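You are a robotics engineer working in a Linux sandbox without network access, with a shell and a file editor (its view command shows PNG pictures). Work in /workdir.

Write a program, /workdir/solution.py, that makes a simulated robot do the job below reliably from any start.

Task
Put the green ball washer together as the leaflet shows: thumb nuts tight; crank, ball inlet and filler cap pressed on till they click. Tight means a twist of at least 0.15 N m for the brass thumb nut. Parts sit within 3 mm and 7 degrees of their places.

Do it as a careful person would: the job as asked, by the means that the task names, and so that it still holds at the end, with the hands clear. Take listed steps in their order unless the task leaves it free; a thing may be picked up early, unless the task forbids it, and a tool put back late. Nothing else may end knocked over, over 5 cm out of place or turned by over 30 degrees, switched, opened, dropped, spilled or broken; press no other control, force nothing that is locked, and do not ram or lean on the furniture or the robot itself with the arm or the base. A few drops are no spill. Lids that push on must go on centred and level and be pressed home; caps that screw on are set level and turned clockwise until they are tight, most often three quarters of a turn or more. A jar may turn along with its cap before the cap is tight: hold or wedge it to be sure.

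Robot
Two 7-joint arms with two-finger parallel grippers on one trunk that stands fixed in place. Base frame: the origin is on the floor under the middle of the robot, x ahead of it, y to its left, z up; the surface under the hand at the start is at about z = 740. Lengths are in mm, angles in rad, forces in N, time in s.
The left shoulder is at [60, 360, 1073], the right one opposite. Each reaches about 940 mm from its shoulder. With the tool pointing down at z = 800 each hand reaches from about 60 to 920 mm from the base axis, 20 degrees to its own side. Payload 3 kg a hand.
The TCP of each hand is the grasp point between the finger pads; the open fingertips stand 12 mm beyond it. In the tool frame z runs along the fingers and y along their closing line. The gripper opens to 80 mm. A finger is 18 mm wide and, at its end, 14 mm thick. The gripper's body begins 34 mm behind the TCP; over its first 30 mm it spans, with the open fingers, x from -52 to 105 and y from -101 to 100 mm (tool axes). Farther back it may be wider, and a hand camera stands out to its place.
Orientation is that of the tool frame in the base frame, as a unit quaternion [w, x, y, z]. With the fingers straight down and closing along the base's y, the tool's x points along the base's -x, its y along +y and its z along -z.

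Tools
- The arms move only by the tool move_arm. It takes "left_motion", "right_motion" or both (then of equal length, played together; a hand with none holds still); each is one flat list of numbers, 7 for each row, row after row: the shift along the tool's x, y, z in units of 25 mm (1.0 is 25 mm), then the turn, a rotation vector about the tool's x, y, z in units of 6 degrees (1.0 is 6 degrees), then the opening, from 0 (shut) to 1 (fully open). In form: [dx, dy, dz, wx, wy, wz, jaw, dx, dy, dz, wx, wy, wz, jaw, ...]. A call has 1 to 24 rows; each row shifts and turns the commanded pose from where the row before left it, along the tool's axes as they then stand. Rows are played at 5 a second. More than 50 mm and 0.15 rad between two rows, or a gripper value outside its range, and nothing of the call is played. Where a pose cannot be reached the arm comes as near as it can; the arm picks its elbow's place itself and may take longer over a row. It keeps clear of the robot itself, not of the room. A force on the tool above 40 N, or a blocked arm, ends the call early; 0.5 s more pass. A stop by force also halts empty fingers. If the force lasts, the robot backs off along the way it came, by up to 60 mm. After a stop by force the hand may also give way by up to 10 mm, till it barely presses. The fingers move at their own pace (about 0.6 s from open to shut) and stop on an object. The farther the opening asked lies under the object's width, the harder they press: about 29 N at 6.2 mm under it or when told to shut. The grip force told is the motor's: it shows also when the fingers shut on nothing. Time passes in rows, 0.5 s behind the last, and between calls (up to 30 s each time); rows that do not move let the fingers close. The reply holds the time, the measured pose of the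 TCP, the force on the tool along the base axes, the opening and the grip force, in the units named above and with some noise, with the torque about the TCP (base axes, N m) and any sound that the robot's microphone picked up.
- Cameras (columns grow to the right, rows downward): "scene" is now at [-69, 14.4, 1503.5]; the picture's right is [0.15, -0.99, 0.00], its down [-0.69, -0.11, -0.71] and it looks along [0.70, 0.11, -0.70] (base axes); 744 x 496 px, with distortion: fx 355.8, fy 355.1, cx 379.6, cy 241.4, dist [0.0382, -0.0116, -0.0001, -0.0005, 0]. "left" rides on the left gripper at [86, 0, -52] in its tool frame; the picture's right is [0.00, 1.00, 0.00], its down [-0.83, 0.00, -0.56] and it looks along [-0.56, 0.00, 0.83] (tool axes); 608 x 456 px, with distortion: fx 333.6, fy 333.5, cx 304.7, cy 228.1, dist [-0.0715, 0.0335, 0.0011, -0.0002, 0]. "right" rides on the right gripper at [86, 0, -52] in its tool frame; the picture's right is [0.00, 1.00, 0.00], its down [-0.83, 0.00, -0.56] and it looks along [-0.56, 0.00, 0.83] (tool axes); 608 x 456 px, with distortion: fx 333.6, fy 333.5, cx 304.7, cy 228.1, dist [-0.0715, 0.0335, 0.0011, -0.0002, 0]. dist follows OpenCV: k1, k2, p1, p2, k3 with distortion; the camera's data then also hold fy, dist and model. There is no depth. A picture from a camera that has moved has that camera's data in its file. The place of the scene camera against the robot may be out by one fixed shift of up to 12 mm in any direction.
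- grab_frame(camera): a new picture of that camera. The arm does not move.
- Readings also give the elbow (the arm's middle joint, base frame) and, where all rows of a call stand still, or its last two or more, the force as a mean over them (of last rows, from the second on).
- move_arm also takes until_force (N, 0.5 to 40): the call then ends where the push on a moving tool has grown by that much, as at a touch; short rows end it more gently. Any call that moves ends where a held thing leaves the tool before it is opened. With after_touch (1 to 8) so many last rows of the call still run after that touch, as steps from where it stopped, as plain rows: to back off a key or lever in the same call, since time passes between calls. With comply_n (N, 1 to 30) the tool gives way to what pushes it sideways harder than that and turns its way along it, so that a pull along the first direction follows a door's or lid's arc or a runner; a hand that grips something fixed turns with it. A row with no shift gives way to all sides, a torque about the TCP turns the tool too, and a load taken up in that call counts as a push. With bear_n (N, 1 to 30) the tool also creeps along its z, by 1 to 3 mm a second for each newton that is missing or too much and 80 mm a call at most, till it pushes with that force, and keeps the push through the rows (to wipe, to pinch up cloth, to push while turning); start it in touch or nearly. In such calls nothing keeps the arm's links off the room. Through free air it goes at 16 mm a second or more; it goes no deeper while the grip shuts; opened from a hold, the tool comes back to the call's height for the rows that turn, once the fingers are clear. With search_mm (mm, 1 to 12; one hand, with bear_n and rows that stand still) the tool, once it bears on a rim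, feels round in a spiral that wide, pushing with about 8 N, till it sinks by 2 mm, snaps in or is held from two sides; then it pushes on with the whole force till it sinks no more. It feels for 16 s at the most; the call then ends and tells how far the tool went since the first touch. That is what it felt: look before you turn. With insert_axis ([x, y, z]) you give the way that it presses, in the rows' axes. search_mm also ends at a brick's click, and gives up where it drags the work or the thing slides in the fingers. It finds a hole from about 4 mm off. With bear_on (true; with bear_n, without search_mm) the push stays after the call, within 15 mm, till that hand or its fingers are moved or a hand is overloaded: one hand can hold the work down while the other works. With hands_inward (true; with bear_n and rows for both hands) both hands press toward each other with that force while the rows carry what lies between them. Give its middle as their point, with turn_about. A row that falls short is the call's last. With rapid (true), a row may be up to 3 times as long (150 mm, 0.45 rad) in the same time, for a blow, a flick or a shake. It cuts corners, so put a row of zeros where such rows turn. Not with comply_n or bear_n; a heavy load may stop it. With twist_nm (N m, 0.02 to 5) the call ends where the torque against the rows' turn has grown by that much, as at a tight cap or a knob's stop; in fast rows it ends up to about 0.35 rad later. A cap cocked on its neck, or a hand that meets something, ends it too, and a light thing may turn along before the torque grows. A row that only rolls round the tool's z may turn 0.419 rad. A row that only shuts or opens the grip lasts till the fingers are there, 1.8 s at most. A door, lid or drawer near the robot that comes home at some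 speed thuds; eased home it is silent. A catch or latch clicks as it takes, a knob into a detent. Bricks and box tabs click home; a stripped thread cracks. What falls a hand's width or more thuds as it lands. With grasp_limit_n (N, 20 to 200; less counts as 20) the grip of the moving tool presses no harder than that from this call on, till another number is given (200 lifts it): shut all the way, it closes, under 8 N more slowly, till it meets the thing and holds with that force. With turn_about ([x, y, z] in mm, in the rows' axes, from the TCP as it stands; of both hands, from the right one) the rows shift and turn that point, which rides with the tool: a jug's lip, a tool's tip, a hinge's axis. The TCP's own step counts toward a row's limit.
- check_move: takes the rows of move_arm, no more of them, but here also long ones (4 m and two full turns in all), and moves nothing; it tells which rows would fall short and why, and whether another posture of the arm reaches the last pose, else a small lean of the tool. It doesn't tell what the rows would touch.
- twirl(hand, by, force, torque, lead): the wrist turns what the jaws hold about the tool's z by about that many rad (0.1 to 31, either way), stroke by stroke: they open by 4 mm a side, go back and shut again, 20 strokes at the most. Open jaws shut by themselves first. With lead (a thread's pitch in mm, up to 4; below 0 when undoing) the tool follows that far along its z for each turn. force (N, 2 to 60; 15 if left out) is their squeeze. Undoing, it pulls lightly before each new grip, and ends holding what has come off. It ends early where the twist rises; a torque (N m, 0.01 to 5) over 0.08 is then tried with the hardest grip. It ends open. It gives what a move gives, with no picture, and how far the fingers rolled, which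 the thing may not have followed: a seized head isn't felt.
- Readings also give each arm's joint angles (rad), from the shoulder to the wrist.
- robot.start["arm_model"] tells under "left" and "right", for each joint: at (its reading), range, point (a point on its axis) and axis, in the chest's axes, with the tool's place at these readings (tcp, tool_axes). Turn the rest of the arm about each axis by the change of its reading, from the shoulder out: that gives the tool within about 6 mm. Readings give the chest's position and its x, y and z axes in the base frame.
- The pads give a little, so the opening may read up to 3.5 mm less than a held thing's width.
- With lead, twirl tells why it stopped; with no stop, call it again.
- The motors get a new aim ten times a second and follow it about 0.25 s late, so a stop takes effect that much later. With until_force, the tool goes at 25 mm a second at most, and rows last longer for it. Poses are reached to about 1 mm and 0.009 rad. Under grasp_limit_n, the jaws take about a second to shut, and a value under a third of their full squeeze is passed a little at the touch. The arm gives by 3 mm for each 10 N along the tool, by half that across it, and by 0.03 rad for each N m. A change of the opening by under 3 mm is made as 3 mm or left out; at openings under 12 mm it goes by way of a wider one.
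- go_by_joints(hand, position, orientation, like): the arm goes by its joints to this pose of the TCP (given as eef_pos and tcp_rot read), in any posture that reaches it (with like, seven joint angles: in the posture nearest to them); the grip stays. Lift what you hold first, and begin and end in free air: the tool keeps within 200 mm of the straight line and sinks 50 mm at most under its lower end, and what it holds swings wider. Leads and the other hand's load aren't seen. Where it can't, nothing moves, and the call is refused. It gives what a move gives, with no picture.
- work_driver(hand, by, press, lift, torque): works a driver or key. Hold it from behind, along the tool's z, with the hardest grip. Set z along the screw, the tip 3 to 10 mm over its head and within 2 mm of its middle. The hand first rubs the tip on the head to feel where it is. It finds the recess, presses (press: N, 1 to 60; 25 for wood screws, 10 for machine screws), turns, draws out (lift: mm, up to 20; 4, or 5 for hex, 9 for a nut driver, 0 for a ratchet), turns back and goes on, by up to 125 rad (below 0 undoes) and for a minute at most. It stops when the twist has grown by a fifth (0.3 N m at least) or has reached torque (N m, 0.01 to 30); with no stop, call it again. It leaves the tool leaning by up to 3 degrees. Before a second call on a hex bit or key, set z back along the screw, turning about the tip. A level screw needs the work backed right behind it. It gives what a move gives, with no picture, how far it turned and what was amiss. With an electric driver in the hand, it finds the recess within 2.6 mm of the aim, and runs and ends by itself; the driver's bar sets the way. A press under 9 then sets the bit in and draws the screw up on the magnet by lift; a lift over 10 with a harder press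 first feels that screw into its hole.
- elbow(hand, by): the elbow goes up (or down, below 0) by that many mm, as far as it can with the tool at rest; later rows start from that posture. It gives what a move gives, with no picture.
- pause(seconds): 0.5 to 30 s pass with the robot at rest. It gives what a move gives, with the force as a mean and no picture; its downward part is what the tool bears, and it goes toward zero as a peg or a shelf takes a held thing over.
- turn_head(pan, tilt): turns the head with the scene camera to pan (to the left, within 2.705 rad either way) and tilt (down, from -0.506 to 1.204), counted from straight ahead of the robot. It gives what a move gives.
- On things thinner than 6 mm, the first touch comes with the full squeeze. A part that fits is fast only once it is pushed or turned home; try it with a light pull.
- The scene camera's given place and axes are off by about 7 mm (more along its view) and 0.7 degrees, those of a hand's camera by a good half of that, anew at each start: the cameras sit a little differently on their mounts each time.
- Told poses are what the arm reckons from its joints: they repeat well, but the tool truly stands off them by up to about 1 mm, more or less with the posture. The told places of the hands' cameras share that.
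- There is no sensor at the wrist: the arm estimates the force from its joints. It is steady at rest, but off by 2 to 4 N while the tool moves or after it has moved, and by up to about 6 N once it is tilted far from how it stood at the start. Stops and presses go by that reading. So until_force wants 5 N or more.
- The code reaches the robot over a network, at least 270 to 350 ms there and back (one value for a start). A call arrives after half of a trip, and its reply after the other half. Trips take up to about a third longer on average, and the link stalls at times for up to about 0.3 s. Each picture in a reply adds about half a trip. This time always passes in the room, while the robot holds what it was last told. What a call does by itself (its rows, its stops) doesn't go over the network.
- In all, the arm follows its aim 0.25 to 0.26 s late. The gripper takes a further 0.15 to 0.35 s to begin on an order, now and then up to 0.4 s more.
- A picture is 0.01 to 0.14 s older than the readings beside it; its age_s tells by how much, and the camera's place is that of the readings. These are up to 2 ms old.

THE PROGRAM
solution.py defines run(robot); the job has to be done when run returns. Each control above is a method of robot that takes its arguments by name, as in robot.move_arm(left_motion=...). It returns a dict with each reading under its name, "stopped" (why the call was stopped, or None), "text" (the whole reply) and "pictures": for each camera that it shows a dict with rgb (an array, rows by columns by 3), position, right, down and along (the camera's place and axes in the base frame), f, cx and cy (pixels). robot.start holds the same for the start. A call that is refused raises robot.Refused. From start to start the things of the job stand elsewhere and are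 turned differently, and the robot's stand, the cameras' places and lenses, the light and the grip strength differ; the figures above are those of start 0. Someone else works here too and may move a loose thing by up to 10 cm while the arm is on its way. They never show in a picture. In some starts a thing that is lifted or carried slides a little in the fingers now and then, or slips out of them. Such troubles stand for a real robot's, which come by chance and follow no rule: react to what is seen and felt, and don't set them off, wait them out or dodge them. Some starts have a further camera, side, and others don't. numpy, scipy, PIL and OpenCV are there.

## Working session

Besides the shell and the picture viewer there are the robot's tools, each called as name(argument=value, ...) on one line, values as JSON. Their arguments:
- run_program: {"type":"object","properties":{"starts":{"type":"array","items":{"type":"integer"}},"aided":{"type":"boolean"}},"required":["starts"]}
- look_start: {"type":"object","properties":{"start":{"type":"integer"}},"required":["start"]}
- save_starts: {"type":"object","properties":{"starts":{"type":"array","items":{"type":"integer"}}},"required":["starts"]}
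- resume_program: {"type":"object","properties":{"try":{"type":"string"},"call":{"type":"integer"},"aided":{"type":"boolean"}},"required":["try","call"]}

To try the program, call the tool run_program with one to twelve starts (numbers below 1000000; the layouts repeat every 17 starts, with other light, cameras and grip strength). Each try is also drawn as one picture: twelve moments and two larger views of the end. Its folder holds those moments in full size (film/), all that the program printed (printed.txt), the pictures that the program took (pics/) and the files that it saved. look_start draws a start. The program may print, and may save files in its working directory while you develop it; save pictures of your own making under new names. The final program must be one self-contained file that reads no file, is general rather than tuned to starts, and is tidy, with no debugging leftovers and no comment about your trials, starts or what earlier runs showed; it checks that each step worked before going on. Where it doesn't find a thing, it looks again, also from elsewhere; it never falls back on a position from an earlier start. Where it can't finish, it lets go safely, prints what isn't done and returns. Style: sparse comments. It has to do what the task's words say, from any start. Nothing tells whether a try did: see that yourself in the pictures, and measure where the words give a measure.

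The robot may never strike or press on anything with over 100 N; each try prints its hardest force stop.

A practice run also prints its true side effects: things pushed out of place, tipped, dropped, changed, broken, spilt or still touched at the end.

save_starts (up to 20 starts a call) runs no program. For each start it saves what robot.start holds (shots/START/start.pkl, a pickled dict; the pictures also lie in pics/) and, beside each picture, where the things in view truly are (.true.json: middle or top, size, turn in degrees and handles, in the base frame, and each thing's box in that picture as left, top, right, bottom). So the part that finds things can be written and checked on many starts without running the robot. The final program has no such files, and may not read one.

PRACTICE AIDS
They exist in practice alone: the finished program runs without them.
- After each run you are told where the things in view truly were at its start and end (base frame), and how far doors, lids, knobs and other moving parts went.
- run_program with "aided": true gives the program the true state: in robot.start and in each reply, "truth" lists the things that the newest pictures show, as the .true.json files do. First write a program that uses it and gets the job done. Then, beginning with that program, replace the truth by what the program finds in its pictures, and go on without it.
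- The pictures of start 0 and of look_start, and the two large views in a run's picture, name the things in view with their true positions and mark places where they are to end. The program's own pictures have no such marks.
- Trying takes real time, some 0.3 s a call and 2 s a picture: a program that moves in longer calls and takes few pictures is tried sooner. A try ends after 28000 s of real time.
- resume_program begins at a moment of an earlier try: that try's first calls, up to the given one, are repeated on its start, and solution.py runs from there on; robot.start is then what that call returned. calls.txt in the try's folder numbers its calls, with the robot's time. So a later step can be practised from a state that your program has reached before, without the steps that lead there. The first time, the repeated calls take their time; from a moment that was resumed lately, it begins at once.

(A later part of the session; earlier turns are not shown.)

```bash
cd /workdir; cat src/e_find.py src/f_arm.py
```

```text
# ---------------------------------------------------------------- finding things

SUITS = np.eye(SLATE + 1, dtype=np.float32)    # how well a colour of a model goes with each colour class
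SUITS[PALE, BLACK], SUITS[SLATE, [BLUE, PALE, BLACK]] = 0.6, (1, 0.7, 0.7)


def slide_template(view, pieces, masks, box):
    """Slides the picture of (solid, pose) pieces over a box of pixels.

    masks[c] tells how well each pixel suits colour c, masks[TABLE] how well it suits the surround.
    Returns the best score and the shift in pixels that gives it.
    """
    local = [(solid, view.local(T)) for solid, T in pieces]
    uv = np.concatenate([view.project(apply(T, solid.corners)) for solid, T in local])
    scale = view.focal[0] / max(apply(local[-1][1], local[-1][0].middle)[2], 30)
    zoom = min(1.0, 70 / np.ptp(uv, axis=0).max())
    rim = max(2.0, 3 * scale * zoom)
    origin = np.floor(uv.min(0) - (rim + 2) / zoom)
    width, height = np.ceil((uv.max(0) - origin) * zoom + rim + 3).astype(int)
    drawn = np.zeros((height, width), np.uint8)
    for solid, T in local:
        view.paint(drawn, solid, T, origin=origin, zoom=zoom)
    body = (drawn > 0).astype(np.uint8)
    ring = cv2.dilate(body, disc(rim)) - body
    low, high = np.floor(np.multiply(box, zoom)).astype(int)
    warp = np.c_[np.eye(2) / zoom, origin + low / zoom]
    total = 0
    areas = np.bincount(drawn.ravel())
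    shares = np.sqrt(areas) / np.sqrt(areas[1:]).sum()
    for colour in np.flatnonzero(areas):
        shape = ring / max(ring.sum(), 1) if colour == TABLE else (drawn == colour) * shares[colour] / areas[colour]
        crop = cv2.warpAffine(masks[colour], warp, tuple(high - low + (width, height)),
                              flags=cv2.INTER_LINEAR | cv2.WARP_INVERSE_MAP, borderValue=0.4 * (colour != TABLE))
        total = total + cv2.matchTemplate(crop, shape.astype(np.float32), cv2.TM_CCORR)
    _, best, _, at = cv2.minMaxLoc(total)
    return best, (at + low) / zoom


def slide_pose(view, pieces, T, masks, box):
    """The score and the pose of the best match near T, for pieces given relative to T."""
    score, pixels = slide_template(view, [(solid, T @ P) for solid, P in pieces], masks, box)
    middle = apply(T @ pieces[-1][1], pieces[-1][0].middle)
    return score, shift(*view.on_level(view.pixels(middle) + pixels, middle[2])[0] - middle) @ T


def blobs(mask, least):
    count, _, stats, centres = cv2.connectedComponentsWithStats(mask.astype(np.uint8))
    return [(centres[i], stats[i]) for i in np.argsort(-stats[:, 4]) if i and stats[i, 4] >= least]


class Sight:
    """What a view holds beyond the things that are already accounted for."""

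    def __init__(self, view, known):
        self.view = view
        self.drawn = np.zeros(view.size[::-1], np.uint8)
        self.covered = np.zeros_like(self.drawn)
        for owner, solid, T in view.blockers:
            if not isinstance(owner, Thing):
                view.paint(self.covered, solid, T, 1)
        for thing in known:
            self.account(thing)

    def account(self, thing):
        self.view.paint(self.drawn, thing.kind.solid, self.view.local(thing.pose))

    def spare(self, colour):
        """Pixels of a colour that no known thing explains."""
        own = self.drawn > 0 if colour in (PALE, BLACK) else SUITS[self.drawn, colour] > 0
        taken = cv2.dilate(own.astype(np.uint8) | self.covered, disc(2))
        return (self.view.colours == colour) & (taken == 0)

    def masks(self, kind):
        classes = self.view.colours
        unsure = 0.45 * ((self.covered > 0) | (self.drawn > 0) & (classes != TABLE))
        masks = {}
        for colour in {*kind.solid.colours, WOOD, RED}:
            suits = sum(SUITS[colour, seen] * self.spare(seen) for seen in np.flatnonzero(SUITS[colour]))
            masks[colour] = np.maximum(suits, unsure).astype(np.float32)
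        spill = self.spare(kind.key)
        if kind.key == PALE:
            spill = cv2.morphologyEx(spill.astype(np.uint8), cv2.MORPH_OPEN, disc(2))
        masks[TABLE] = -spill.astype(np.float32)
        return masks


def settle(view, owner, solid, T, spins=True, reach=4.0):
    """Fits a thing that lies on the table; returns its pose and the share of its edges found."""
    middle = shift(*apply(T, solid.middle))
    before, after = view.local(middle), inv(middle) @ T
    step = max(0.6, 1.2 * before[2, 3] / view.focal[0], reach / 7)
    swing = np.degrees(step / solid.radius)
    _, moves = twists(spread(reach, step), spread(reach, step), 0, 0, 0, spread(5 * swing * spins, swing))
    middle = middle @ moves[best_of(view, owner, solid, before @ moves @ after)]

    def pose(x):
        return middle @ shift(x[0], x[1]) @ rz(x[2]) @ after

    slack = (4, 4, 8 if spins else 0.01)
    x, (share,) = fit_edges([(view, owner, solid, lambda x: view.local(pose(x)))], slack, (3, 2, 2))
    return pose(x), share


def in_sight(view, owner, solid, T):
    """The share of a solid's near side that the view shows."""
    local = view.local(T)
    return view.shows(apply(local, solid.seen_skin(inv(local)[:3, 3], 120)[:, :3]), owner).mean()


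def likeness(view, owner, solid, T):
    """The share of a solid's visible skin that has its colour in the picture."""
    skin = solid.seen_skin(inv(T)[:3, 3])
    points = apply(T, skin[:, :3])
    keep = view.shows(points, owner)
    u, v = np.round(view.project(points[keep])).astype(int).T
    seen, own = view.colours[v, u], skin[keep, 6].astype(int)
    return ((SUITS[own, seen] > 0) | (own == PALE) & (seen != TABLE) & (seen != GREEN)).sum() / (keep.sum() + 2)


def spot(sight, kind, allowed):
    """The best match for a kind of part among what a sight leaves unexplained, with its two scores."""
    view, solid = sight.view, kind.solid
    scale = view.focal[0] / (view.pose[2, 3] - view.level)
    seeds = cv2.morphologyEx(sight.spare(kind.key).astype(np.uint8), cv2.MORPH_OPEN, disc(max(1, 1.4 * scale)))
    masks, found = None, []
    for centre, (left, top, width, height, area) in blobs(seeds, 25):
        for stand, span, rest in kind.stands:
            middle = apply(stand, solid.middle)
            at = view.on_level(centre, view.level + middle[2])[0]
            extent = 2 * solid.radius * view.focal[0] / np.linalg.norm(at - view.pose[:3, 3])
            if not allowed(at, 40) or not 0.02 < area / extent ** 2 < 4:
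                continue
            masks = masks or sight.masks(kind)
            pieces = ([(rest.solid, np.eye(4))] if rest else []) + [(solid, stand)]
            reach = np.array([width, height]) / 2 + extent * (0.4 if kind in (CRANK, SIGN) else 0.15)
            tries = [slide_pose(view, pieces, shift(*at[:2], view.level) @ rz(yaw) @ shift(*-middle[:2]), masks, (-reach, reach))
                     for yaw in np.arange(0, span + 0.1, 15)[:24 if span > 180 else 12]]
            for score, T in sorted(tries, key=lambda t: -t[0])[:4]:
                if score < 0.3 or score < max(t[0] for t in tries) - 0.12:
                    break
                T = slide_pose(view, pieces, T, masks, ((-6, -6), (6, 6)))[1]
                T, share = settle(view, None, solid, T @ stand, span > 0)
                base = T @ inv(stand)
                score = slide_pose(view, pieces, base, masks, ((0, 0), (0, 0)))[0]
                if allowed(apply(T, solid.middle), 0):
                    found.append((Thing(kind, T, 'loose', rest and Thing(rest, base, 'fixed')), score, share))
    return max(found, key=lambda f: f[1] + f[2], default=(None, 0, 0))


def find_tub(view):
    """The tub in a view from afar, told from the lid by its yellow label."""
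    masks = {c: (view.colours == c).astype(np.float32) for c in (GREEN, YELLOW)}
    masks[PALE], masks[TABLE] = np.full_like(masks[GREEN], 0.5), -masks[GREEN]
    pieces, found = [(TUB.solid, np.eye(4))], []
    for centre, _ in blobs(view.colours == YELLOW, 40)[:6]:
        label = view.on_level(centre, view.level + 60)[0]
        if within_reach(label):
            reach = 25 * view.focal / np.linalg.norm(label - view.pose[:3, 3])
            found += [slide_pose(view, pieces, shift(*label[:2], view.level) @ rz(yaw) @ shift(90), masks, (-reach, reach))
                      for yaw in spread(48, 4)]
    score, T = max(found, key=lambda f: f[0], default=(0, None))
    return T if score > 0.55 else None


def find_leaflet(view, tub):
    """The leaflet's lower edge, where the bare table ends behind the tub."""
    sight = Sight(view, [tub])
    bare = (view.colours == TABLE).astype(np.float32)
    masks = {PALE: np.where(sight.drawn > 0, 0.5, 1 - bare).astype(np.float32)}
    masks[TABLE] = 0.5 - masks[PALE]
    pieces, T = [(make_leaflet(110), np.eye(4))], tub.pose @ shift(220)
    for box, yaws in (((110, 30), spread(20, 5)), ((8, 6), spread(4, 1))):
        T = max((slide_pose(view, pieces, T @ rz(yaw), masks, (np.negative(box), box)) for yaw in yaws), key=lambda f: f[0])[1]
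    return T


def within_reach(point, margin=0):
    return 400 - margin < point[0] < 980 + margin and -620 - margin < point[1] < 720 + margin


# ---------------------------------------------------------------- arms

WRIST_BACK, WRIST_ASIDE, WRIST_BALL = 207.0, 88.0, 62.0


class Trouble(Exception):
    """A step did not work out."""


class Chain:
    """The joints of one arm."""

    def __init__(self, model, chest):
        self.rest, self.limits = np.array(model['at']), np.array(model['range'])
        self.limits[3, 0] = 0.48
        self.points = apply(chest, np.array(model['point']))
        self.axes = unit(np.array(model['axis']) @ chest[:3, :3].T)
        self.tool = chest @ pose_of(model['tcp'], np.transpose(model['tool_axes']))

    def frames(self, q):
        turns = Rotation.from_rotvec(((q - self.rest)[..., None] * self.axes).reshape(-1, 3)).as_matrix().reshape(-1, 7, 3, 3)
        R, t, points, axes = np.tile(np.eye(3), (len(q), 1, 1)), np.zeros((len(q), 3)), [], []
        for i in range(7):
            points.append(R @ self.points[i] + t)
            axes.append(R @ self.axes[i])
            R = R @ turns[:, i]
            t = points[-1] - R @ self.points[i]
        return R @ self.tool[:3, :3], R @ self.tool[:3, 3] + t, np.stack(points, 1), np.stack(axes, 1)

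    def pose(self, q):
        R, t, _, _ = self.frames(q[None])
        return pose_of(t[0], R[0])

    def clearance(self, T, cloud):
        """The gap between a cloud and the balls that enclose the wrist and the near end of the forearm."""
        along, neck = T[:3, 2], apply(T, -WRIST_BACK * Z)
        home = self.points[1] - neck
        inward = unit(home - along * (home @ along))
        knuckle, across = neck + WRIST_ASIDE * inward, np.cross(along, inward)
        forearm = unit(self.points[1] + 130 * Z - knuckle)
        centres = [neck + 20 * along, neck - 45 * along, neck + 44 * inward + 12 * along]
        centres += [knuckle + ahead * forearm + aside * across for ahead in (0, 80, 170) for aside in (-65, 0, 65)]
        high = cloud[cloud[:, 2] > np.min(centres, 0)[2] - WRIST_BALL - 30]
        return cdist(high, centres).min(initial=np.inf) - WRIST_BALL

    def solve(self, goals):
        """Joint angles, elbow up, for each tool pose, and a cost that is infinite where it is out of reach."""
        goals = np.reshape(goals, (-1, 4, 4))
        q = np.tile([0, 0.4, 0, 1.5, 0, 1.2, 0.0], (len(goals), 1))
        away = goals[:, :3, 3] - self.points[0]
        q[:, 0] = np.arctan2(away[:, 1], away[:, 0]) * self.axes[0, 2]
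        R, _, _, axes = self.frames(q)
        q[:, 6] = np.arctan2((np.cross(R[..., 0], goals[:, :3, 0]) * axes[:, 6]).sum(1), (R[..., 0] * goals[:, :3, 0]).sum(1))
        free = [0, 1, 3, 4, 5, 6]
        for _ in range(22):
            R, p, points, axes = self.frames(q)
            miss = np.c_[(goals[:, :3, 3] - p) / 300, Rotation.from_matrix(goals[:, :3, :3] @ R.transpose(0, 2, 1)).as_rotvec()]
            J = np.concatenate([np.cross(axes, p[:, None] - points) / 300, axes], 2)[:, free]
            step = np.linalg.solve(J @ J.transpose(0, 2, 1) + 1e-3 * np.eye(6), J @ miss[..., None])[..., 0]
            q[:, free] += step / np.maximum(1, np.abs(step).max(1, keepdims=True) / 0.4)
            q[:, :6] = np.clip(q[:, :6], *self.limits[:6].T)
        q[:, 6] = (q[:, 6] - self.limits[6].mean() + np.pi) % (2 * np.pi) + self.limits[6].mean() - np.pi
        room = np.minimum(q - self.limits[:, 0], self.limits[:, 1] - q).min(1)
        cost = 40 * np.maximum(0, 0.5 - room) + 2 * np.abs(q[:, 4]) + 0.8 * np.abs(q[:, 6])
        return q, np.where((np.linalg.norm(miss, axis=1) < 0.003) & (room > 0.12), cost, np.inf)


class Hand:
    """The room that a gripper with its camera, and what it holds, takes up."""

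    def __init__(self, opening, load=None):
        plain, half = np.eye(4), opening / 2
        boxes = [(plain, (-20.5, -102, -104), (20.5, 102, -34)), (plain, (-32, -36, -104), (32, 36, -48)),
                 (plain, (-53, -16, -82), (-20, 16, -44)), (plain, (28, -13, -106), (95, 13, -70)),
                 (shift(86, 0, -52) @ ry(-34), (-14, -16, -38), (14, 16, -9)),
                 (plain, (-46, -94, -160), (46, 94, -104))]
        for side in (plain, rz(180)):
            boxes += [(side, (-9.5, half, -6), (9.5, half + 14, 12)), (side, (-10.5, half, -16), (10.5, half + 21, -6)),
                      (side, (-10.5, half, -34), (10.5, half + 27, -16))]
        if load:
            boxes.append((load[1], load[0].corners.min(0), load[0].corners.max(0)))
        frames = [T @ shift(*np.add(low, high) / 2) for T, low, high in boxes]
        self.halves = np.float32([np.subtract(high, low) / 2 for _, low, high in boxes])
        self.axes = np.concatenate([T[:3, :3] for T in frames], 1).astype(np.float32)
        self.offsets = np.concatenate([T[:3, 3] @ T[:3, :3] for T in frames]).astype(np.float32)
        signs = np.array(list(np.ndindex(2, 2, 2))) * 2 - 1
        self.corners = np.concatenate([apply(T, signs * h) for T, h in zip(frames, self.halves)])

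    def clearance(self, T, cloud, level, most=25.0):
        """The gap between the hand at T and the points of a cloud or the table."""
        points = apply(inv(T).astype(np.float32), cloud)
        points = points[((points > self.corners.min(0) - most) & (points < self.corners.max(0) + most)).all(1)]
        beyond = np.abs(points @ self.axes - self.offsets).reshape(len(points), len(self.halves), 3) - self.halves
        gap = np.sqrt(np.square(np.maximum(beyond, 0)).sum(2).min(initial=most ** 2))
        return min(gap, 2 * (apply(T, self.corners)[:, 2].min() - level))


def line(start, goal, speed, turn_rate=38.0):
    """Poses along a straight move, one for each fifth of a second."""
    count = max(1, int(np.ceil(5 * max(distance(start, goal) / speed, angle(start, goal) / turn_rate))))
    steps = np.r_[0.35, 0.7, np.ones(count - 2), 0.7, 0.35] if speed > 40 and count > 1 else np.ones(count)
    return [between(start, goal, part) for part in np.cumsum(steps) / steps.sum()]


class Arm:
    """One arm: what it reads, where its camera sits and what it holds."""

    def __init__(self, robot, name):
        self.robot, self.name = robot, name
        start = robot.start
        self.side = 1 if name == 'left' else -1
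        self.chain = Chain(start['arm_model'][name], pose_of(start['chest position'], np.transpose(start['chest axes'])))
        self.read(start)
        self.aim, self.jaw = self.pose, 80.0
        self.mount, self.camera_error = inv(self.pose) @ View(start['pictures'][name]).told, np.eye(4)
        self.held = self.grip = self.width = None
        self.parked = False

    def read(self, reply):
        w, *xyz = reply[self.name + '_tcp_rot']
        self.pose = pose_of(reply[self.name + '_eef_pos'], Rotation.from_quat([*xyz, w]).as_matrix())
        self.force = np.array(reply[self.name + '_wrist_force'])
        self.moment = np.array(reply[self.name + '_moment'])
        self.opening = reply[self.name + '_opening']
        self.joints = np.array(reply[self.name + '_joint angles'])
        self.text = reply['text']
        return reply

    @property
    def hand(self):
        return Hand(max(self.jaw, self.opening), self.held and (self.held.kind.solid, self.grip))

    def play(self, poses, touching=False, **how):
        """Runs through poses, one a row, from the pose last aimed at. Returns why it stopped early, or None."""
        for first in range(0, len(poses), 24):
            path = [self.aim, *poses[first:first + 24]]
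            steps = [inv(a) @ b for a, b in zip(path, path[1:])]
            rows = [float(v) for step in steps for v in (*step[:3, 3] / 25, *rotvec(step) / rad(6), self.jaw / 80)]
            stopped = self.read(self.robot.move_arm(**{self.name + '_motion': rows}, **how))['stopped']
            if stopped or distance(path[-1], self.pose) > 6 or angle(path[-1], self.pose) > 5:
                fine = [between(a, b, part) for a, b in zip(path, path[1:]) for part in np.linspace(0, 1, 12)]
                near = min(fine, key=lambda T: distance(T, self.pose) + angle(T, self.pose))
                self.aim = near if 'until_force' in how and distance(near, self.pose) < 3 else self.pose
                return stopped or 'fell short'
            self.aim = between(path[-1], self.pose, 0 if touching else 0.4)
        return None

    def move(self, goal, speed=120.0, **how):
        return self.play(line(self.aim, goal, speed), **how)

    def feel(self, goal, force=12.0, speed=25.0):
        """Moves slowly till a touch; returns how far from the goal it ended."""
        self.move(goal, speed, touching=True, until_force=force)
        return distance(self.pose, goal)

    def set_jaw(self, opening):
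        if opening != self.jaw:
            self.jaw = float(np.clip(opening, 0, 80))
            self.play([self.aim], touching=True)

    def line_up(self, goal, way):
        """Comes to a goal from one side till the reading is in line with it, since the arm sticks in tiny moves."""
        aim = goal
        for _ in range(4):
            back = shift(*5 * way) @ aim
            self.play(line(self.aim, back, 25) + line(back, aim, 25), touching=True)
            miss = np.cross(way, np.cross((goal - self.pose)[:3, 3], way))
            if np.linalg.norm(miss) < 0.35:
                break
            aim = shift(*0.7 * miss) @ aim
```

```bash
cd /workdir; cat src/g_bench.py src/h_plan.py
```

```text
# ---------------------------------------------------------------- the bench

CLEAR = 85.0    # above this height no loose part stands in the way


class Bench:
    """What is known of the table, and the looking and moving that go by it."""

    def __init__(self, robot):
        self.robot = robot
        self.arms = [Arm(robot, 'left'), Arm(robot, 'right')]
        self.level = 740.0
        self.things, self.mistakes, self.ground = [], [], []
        self.tub = self.leaflet = None

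    def standing(self):
        things = [t for t in self.things if t.state != 'held']
        return things + [t.rest for t in things if t.rest]

    def loose(self, kind):
        return [t for t in self.things if t.kind is kind and t.state == 'loose']

    def cloud(self, *but):
        clouds = [apply(t.pose, t.kind.solid.cloud) for t in self.standing() if t not in but]
        return np.concatenate(clouds + [np.zeros((0, 3))]).astype(np.float32)

    # ------------------------------------------------------------ moving

    def route(self, arm, goal):
        """Waypoints up, across and down that keep the hand clear of everything known."""
        hand, cloud, start = arm.hand, self.cloud(), arm.aim
        q = arm.chain.solve([start, goal])[0]
        halfway = between(start, goal, 0.5)
        if abs(q[0, 6] - q[1, 6]) > 2:
            halfway = arm.chain.pose(q.mean(0))
        for height in self.level + np.arange(CLEAR, 400, 15):
            a, b = (shift(z=max(0, height - T[2, 3])) @ T for T in (start, goal))
            middle = placed(halfway, (a[:3, 3] + b[:3, 3]) / 2)
            poses = [a] + line(a, middle, 39, 20)[1::2] + line(middle, b, 39, 20)[1::2] + [b]
            if all(min(hand.clearance(T, cloud, self.level + CLEAR - 24), arm.chain.clearance(T, cloud) + 8) > 18 for T in poses):
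                return a, middle, b
        raise Trouble('no free way for the arm')

    def travel(self, arm, goal):
        for other in self.arms:
            if other is not arm:
                self.park(other)
        arm.parked = False
        a, middle, b = self.route(arm, goal)
        poses = line(arm.aim, a, 90) if distance(arm.aim, a) > 1 else []
        across = [(a, b)] if angle(middle, between(a, b, 0.5)) < 1 else [(a, middle), (middle, b)]
        if arm.play(poses + [T for leg in across for T in line(*leg, 170)]) or distance(arm.pose, b) > 8:
            raise Trouble('the arm did not get there')
        if distance(b, goal) > 1 and arm.feel(goal) > 4:
            arm.move(shift(z=30) @ arm.aim, 40)
            raise Trouble('something is in the way')

    def park(self, arm):
        if not arm.parked:
            goal = shift(430, 470 * arm.side, self.level + 280) @ DOWN
            a, middle, b = self.route(arm, goal)
            arm.play([T for leg in ((arm.aim, a), (a, middle), (middle, b)) for T in line(*leg, 150)])
            arm.parked = True

    def stand_off(self, arm, target, reach, yaw=0.0, lean=10.0):
        """Takes the camera to look at a point from about that distance and heading."""
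        hand, cloud = arm.hand, self.cloud()
        ways = sorted(((turned, leaned, farther) for turned in spread(90, 15) for leaned in spread(30, 10) for farther in (0, 50)),
                      key=lambda w: abs(w[0]) + abs(w[1]) + w[2])
        poses = []
        for turned, leaned, farther in ways:
            camera = rz(yaw + turned) @ ry(lean + leaned) @ DOWN @ arm.mount
            poses.append(placed(camera, target - (reach + farther) * camera[:3, 2]) @ inv(arm.mount))
        for pose, cost in zip(poses, arm.chain.solve(poses)[1]):
            if cost < 8 and min(hand.clearance(pose, cloud, self.level + CLEAR - 24), arm.chain.clearance(pose, cloud)) > 20:
                self.travel(arm, pose)
                return True
        return False

    # ------------------------------------------------------------ looking

    def look(self, arm):
        view = View(self.robot.grab_frame(camera=arm.name)['pictures'][arm.name], self.level)
        view.pose = view.told @ arm.camera_error
        self.list_blockers(arm, view)
        return view

    def list_blockers(self, arm, view):
        tool = inv(arm.mount)
        view.blockers = [(arm, FINGER, tool @ rz(side) @ shift(y=arm.opening / 2)) for side in (0, 180)]
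        view.blockers += [(t, t.kind.solid, view.local(t.pose)) for t in self.standing()]
        if arm.held:
            view.blockers.append((arm.held, arm.held.kind.solid, tool @ arm.grip))

    def find_fixtures(self):
        """The tub and the leaflet, roughly, from the head."""
        for arm in self.arms:
            self.park(arm)
        for pan in (None, 0.0, 0.4, -0.4):
            if pan is not None:
                self.robot.turn_head(pan=pan, tilt=0.75)
            view = View(self.robot.grab_frame(camera='scene')['pictures']['scene'], self.level)
            pose = find_tub(view)
            if pose is not None:
                self.tub = Thing(TUB, pose, 'fixed')
                self.leaflet = Thing(LEAFLET, find_leaflet(view, self.tub), 'fixed')
                self.things += [self.tub, self.leaflet]
                return
        raise Trouble('the tub was not found')

    def sight_tub(self, view):
        """The tub's pose in the camera's axes from one picture, and the share of its edges found."""
        masks = {c: (view.colours == c).astype(np.float32) for c in (GREEN, YELLOW)}
        masks[PALE], masks[TABLE] = np.full_like(masks[GREEN], 0.5), -masks[GREEN]
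        tries = [slide_pose(view, [(TUB.solid, np.eye(4))], self.tub.pose @ rz(yaw), masks, ((-60, -60), (60, 60)))
                 for yaw in spread(9, 1.5)]
        T = view.local(max(tries, key=lambda t: t[0])[1])
        fits = [fit_pose(view, self.tub, T @ shift(z=rise), (8, 8, 8, 1, 1, 3), (10, 7, 5, 3, 2, 2)) for rise in (0, -6, 6)]
        return max(fits, key=lambda f: f[1])

    def calibrate(self, arm):
        """Learns where the hand's camera truly sits, and where the tub stands, from several views of the tub."""
        views, tubs, mounts = [], [], []
        for reach, yaw, lean in ((320, 0, 15), (230, 70, 0), (240, -95, 5), (250, -170, 25), (230, 0, -10), (280, -45, 0), (280, 30, 20)):
            if len(views) < 5 and self.stand_off(arm, self.tub.middle, reach, yaw * arm.side, lean):
                view = self.look(arm)
                T, share = self.sight_tub(view)
                if share > 0.45:
                    views.append(view)
                    tubs.append(T)
                    mounts.append(inv(arm.pose) @ view.told)
        if len(views) < 3:
            raise Trouble('the tub was not seen well')
        told = pose_of(np.mean(mounts, 0)[:3, 3], np.mean(mounts, 0)[:3, :3])
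        rough, corners = self.tub.pose, np.array(list(np.ndindex(2, 2, 2))) * (180, 110, 100) - (90, 55, 0)

        def tub(x):
            return rough @ shift(*x[6:9]) @ rz(x[9])

        def misses(x):
            apart = [apply(view.told @ twist(x) @ T, corners) - apply(tub(x), corners) for view, T in zip(views, tubs)]
            return np.r_[np.ravel(apart), x / slack]

        slack = np.array([4, 4, 4, 0.5, 0.5, 0.5, 30, 30, 2, 10])
        x = least_squares(misses, np.zeros(10), loss='soft_l1').x
        for view in views:
            view.blockers = view.blockers[:2]
        sightings = [(view, None, TUB.solid, lambda x, v=view: inv(v.told @ twist(x)) @ tub(x)) for view in views]
        x, _ = fit_edges(sightings, slack, (3, 2), x)
        sightings += [(view, arm, FINGER_MARKS, lambda x: inv(told @ twist(x))) for view in views]
        x, _ = fit_edges(sightings, slack, (4, 3, 2), x)
        arm.camera_error, arm.mount = twist(x), told @ twist(x)
        self.leaflet.pose = shift(*(tub(x) - rough)[:3, 3]) @ self.leaflet.pose
        self.tub.pose, self.level = tub(x), tub(x)[2, 3]

    def may_lie(self, point, margin):
        """Whether a part could lie at a point: in reach, beside the tub and before the leaflet."""
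        x, y, _ = apply(inv(self.leaflet.pose), point)
        beside = (np.abs(apply(inv(self.tub.pose), point)[:2]) > np.subtract((95, 70), margin)).any()
        return within_reach(point, margin) and beside and not (x > margin and abs(y) < 218)

    def observe(self, arm):
        """Checks the loose things that the hand's camera shows, and looks for the missing ones."""
        view = self.look(arm)
        eye, confirmed, unsure = view.pose[:3, 3], [], []
        for thing in [t for t in self.things if t.state == 'loose']:
            solid, reach = thing.kind.solid, np.linalg.norm(thing.middle - eye)
            if reach < 330 and in_sight(view, thing, solid, thing.pose) > 0.7:
                pose, share = settle(view, thing, solid, thing.pose, thing.kind.spins(thing.pose))
                there = share > 0.4 and share + likeness(view, thing, solid, view.local(pose)) > 1.05
                if there and reach < 1.2 * thing.range:
                    thing.pose = pose
                if there and reach > 0.75 * thing.range:
                    thing.range = min(reach, thing.range)
                    confirmed.append(thing)
                else:
                    self.things.remove(thing)
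                    unsure.append((thing, there))
        self.list_blockers(arm, view)
        sight = Sight(view, self.standing())
        for kind in PARTS:
            confirmed += self.pick_out(sight, kind)
            for thing, there in unsure:
                if thing.kind is kind and not any(np.linalg.norm(t.middle - thing.middle) < 15 for t in confirmed):
                    if there and kind in self.missing():
                        self.things.append(thing)
                        confirmed.append(thing)
                        sight.account(thing)
                    else:
                        self.mistakes.append((kind, thing.middle))
        return confirmed

    def pick_out(self, sight, kind):
        """Adds the missing parts of a kind that a sight shows well."""
        view, found = sight.view, []
        while kind in self.missing():
            thing, colour, share = spot(sight, kind, self.may_lie)
            if colour + share < 1.15:
                break
            thing.range = np.linalg.norm(thing.middle - view.pose[:3, 3])
            doubtful = any(k is kind and np.linalg.norm(p - thing.middle) < 8 for k, p in self.mistakes)
            if colour > 0.5 and thing.range < (220 if doubtful else 420) and in_sight(view, None, kind.solid, thing.pose) > 0.7:
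                self.things.append(thing)
                self.ground += [thing.middle[:2] + 12 * np.array(way) for way in ((1, 0), (-1, 0), (0, 1), (0, -1))]
                found.append(thing)
            for t in filter(None, (thing.rest, thing)):
                sight.account(t)
                view.blockers.append((t, t.kind.solid, view.local(t.pose)))
        return found

    def missing(self):
        return [kind for kind in PARTS if sum(t.kind is kind for t in self.things) < kind.count]

    def lookouts(self, arm):
        """Where to look for parts on an arm's side: point, distance and heading, the likeliest first."""
        x, y, z = self.tub.pose[:3, 3]
        for ahead, aside, reach, yaw in ((-70, 250, 290, 0), (70, 240, 290, 0), (70, 130, 240, -45), (-110, 130, 240, -30),
                                         (0, 400, 280, 0), (110, 330, 240, 30), (-120, 330, 240, 30), (-150, 0, 240, 0)):
            yield np.array([x + ahead, y + aside * arm.side, z]), reach, yaw * arm.side

    def survey(self, arm, first, last):
        for lookout in list(self.lookouts(arm))[first:last]:
            if self.missing() and self.stand_off(arm, *lookout):
                self.observe(arm)

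    def seek(self, kind, near):
        """Looks for a part that is not where it was: first close by, then everywhere."""
        arms = sorted(self.arms, key=lambda arm: arm.side * (self.tub.pose[1, 3] - near[1]))
        close = [(arms[0], (np.r_[near[:2], self.level], reach, yaw * arms[0].side))
                 for reach, yaw in ((270, 0), (230, -70), (230, 70))]
        for arm, lookout in close + [(arm, lookout) for arm in arms for lookout in self.lookouts(arm)]:
            if kind not in self.missing():
                break
            if self.stand_off(arm, *lookout):
                self.observe(arm)
# ---------------------------------------------------------------- planning

REGRIP = 14.0    # what setting a part down on the way costs, in the units of Chain.solve

Way = namedtuple('Way', 'cost pose')
Plan = namedtuple('Plan', 'cost thing arm grip start stop direct')


@lru_cache(None)
def bare_hand(opening):
    return Hand(opening)


def room_for(bench, tool, opening, cloud, drop=0.0):
    """How much higher than a pose the hand must stop to have room, and the gap that is left."""
    hand = bare_hand(min(80, round(opening)))
    for rise in np.arange(0, drop + 1, 2.0):
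        gap = hand.clearance(shift(z=rise) @ tool, cloud, bench.level - 2, 12)
        if gap > 2.2 and (gap > 3.5 or rise > drop - 2):
            return rise, min(gap, *(hand.clearance(shift(z=rise + up) @ tool, cloud, bench.level, 12) for up in (15, 40)))
    return 0.0, 0.0


def ways_to(bench, kind, pose, cloud, drop=0.0, slack=12, wanted=None):
    """For each arm and grip, the cheapest way to have the hand on a part at a pose."""
    cloud = cloud[np.linalg.norm(cloud[:, :2] - pose[:2, 3], axis=1) < 350]
    ways, rooms = {}, {}
    for arm in bench.arms:
        options = [(grip, i) for grip in kind.grips for i in range(len(kind.alike)) if wanted is None or (arm, grip) in wanted]
        tools = [pose @ kind.alike[i] @ grip.pose for grip, i in options]
        usable = [k for k, T in enumerate(tools) if T[2, 2] < -0.6 and abs(T[2, 1]) < 0.2]
        if not usable:
            continue
        costs = arm.chain.solve([shift(z=up) @ tools[k] for up in (0, 90) for k in usable])[1].reshape(2, -1).max(0)
        for cost, k in sorted(zip(costs, usable)):
            grip, i = options[k]
            if cost < ways.get((arm, grip), Way(np.inf, None)).cost:
                if options[k] not in rooms:
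                    rooms[options[k]] = room_for(bench, tools[k], grip.width + slack, cloud, drop)
                rise, gap = rooms[options[k]]
                way = Way(cost + grip.cost / 2 + 0.4 * rise + 0.5 * max(0, 8 - gap), pose @ kind.alike[i])
                if gap > 2 and way.cost < ways.get((arm, grip), Way(np.inf, None)).cost:
                    if min(arm.chain.clearance(shift(z=up) @ tools[k], cloud) for up in (rise, 90)) > 12:
                        ways[arm, grip] = way
    return ways


def free_spots(bench, thing, toward, count=5):
    """Bare places among the parts, where there is surely table."""
    ground = np.array(bench.ground)
    grid = np.stack(np.meshgrid(*(np.arange(a, b, 20) for a, b in zip(ground.min(0), ground.max(0)))), -1).reshape(-1, 2)
    grid = grid[Delaunay(ground).find_simplex(grid) >= 0]
    cloud = bench.cloud(thing)
    low, high = (cKDTree(points[:, :2]).query(grid)[0] for points in (cloud, cloud[cloud[:, 2] > bench.level + 45]))
    merit = np.minimum(low, 70) + np.minimum(high, 110) - 0.25 * np.linalg.norm(grid - toward[:2], axis=1) - 0.2 * grid[:, 0]
    spots = []
    for k in np.argsort(-merit):
        if low[k] > thing.kind.solid.radius + 18 and bench.may_lie(np.r_[grid[k], bench.level], -30):
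            if len(spots) < count and all(np.linalg.norm(grid[k] - other) > 70 for other in spots):
                spots.append(grid[k])
    return spots


def stopovers(bench, thing, toward):
    """Poses in which a part could be set down on the way."""
    kind = thing.kind
    for x, y in free_spots(bench, thing, toward):
        for stand, span, rest in kind.stands:
            if rest is None:
                for yaw in np.arange(0, span + 0.1, 45)[:8 if span > 180 else 4]:
                    yield shift(x, y, bench.level) @ rz(yaw) @ shift(*-apply(stand, kind.solid.middle)[:2]) @ stand


def join(first, second):
    """The cheapest arm and grip that two sets of ways have in common."""
    return min(((way.cost + second[key].cost, key) for key, way in first.items() if key in second),
               key=lambda pair: pair[0], default=(np.inf, None))


def plan_for(bench, things, seat):
    """The next carry on the best way from the table to a seat, or None."""
    goal = bench.tub.pose @ seat.pose
    there = ways_to(bench, seat.kind, goal, bench.cloud(), seat.drop, 6)
    heres = {thing: ways_to(bench, seat.kind, thing.pose, bench.cloud(thing)) for thing in things}
    best = None

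    def consider(thing, stop, rest):
        nonlocal best
        cost, key = join(heres[thing], stop)
        if cost + rest < (best.cost if best else np.inf):
            best = Plan(cost + rest, thing, *key, heres[thing][key].pose, stop[key].pose, stop is there)

    for thing in things:
        consider(thing, there, 0)
    if best is None or best.cost > 2 * REGRIP:
        thing = min(things, key=lambda t: min((way.cost for way in heres[t].values()), default=np.inf))
        cloud, wanted = bench.cloud(thing), {*there, *heres[thing]}
        for stop in [ways_to(bench, seat.kind, pose, cloud, wanted=wanted) for pose in stopovers(bench, thing, goal[:3, 3])]:
            consider(thing, stop, REGRIP + join(stop, there)[0])
    return best
```

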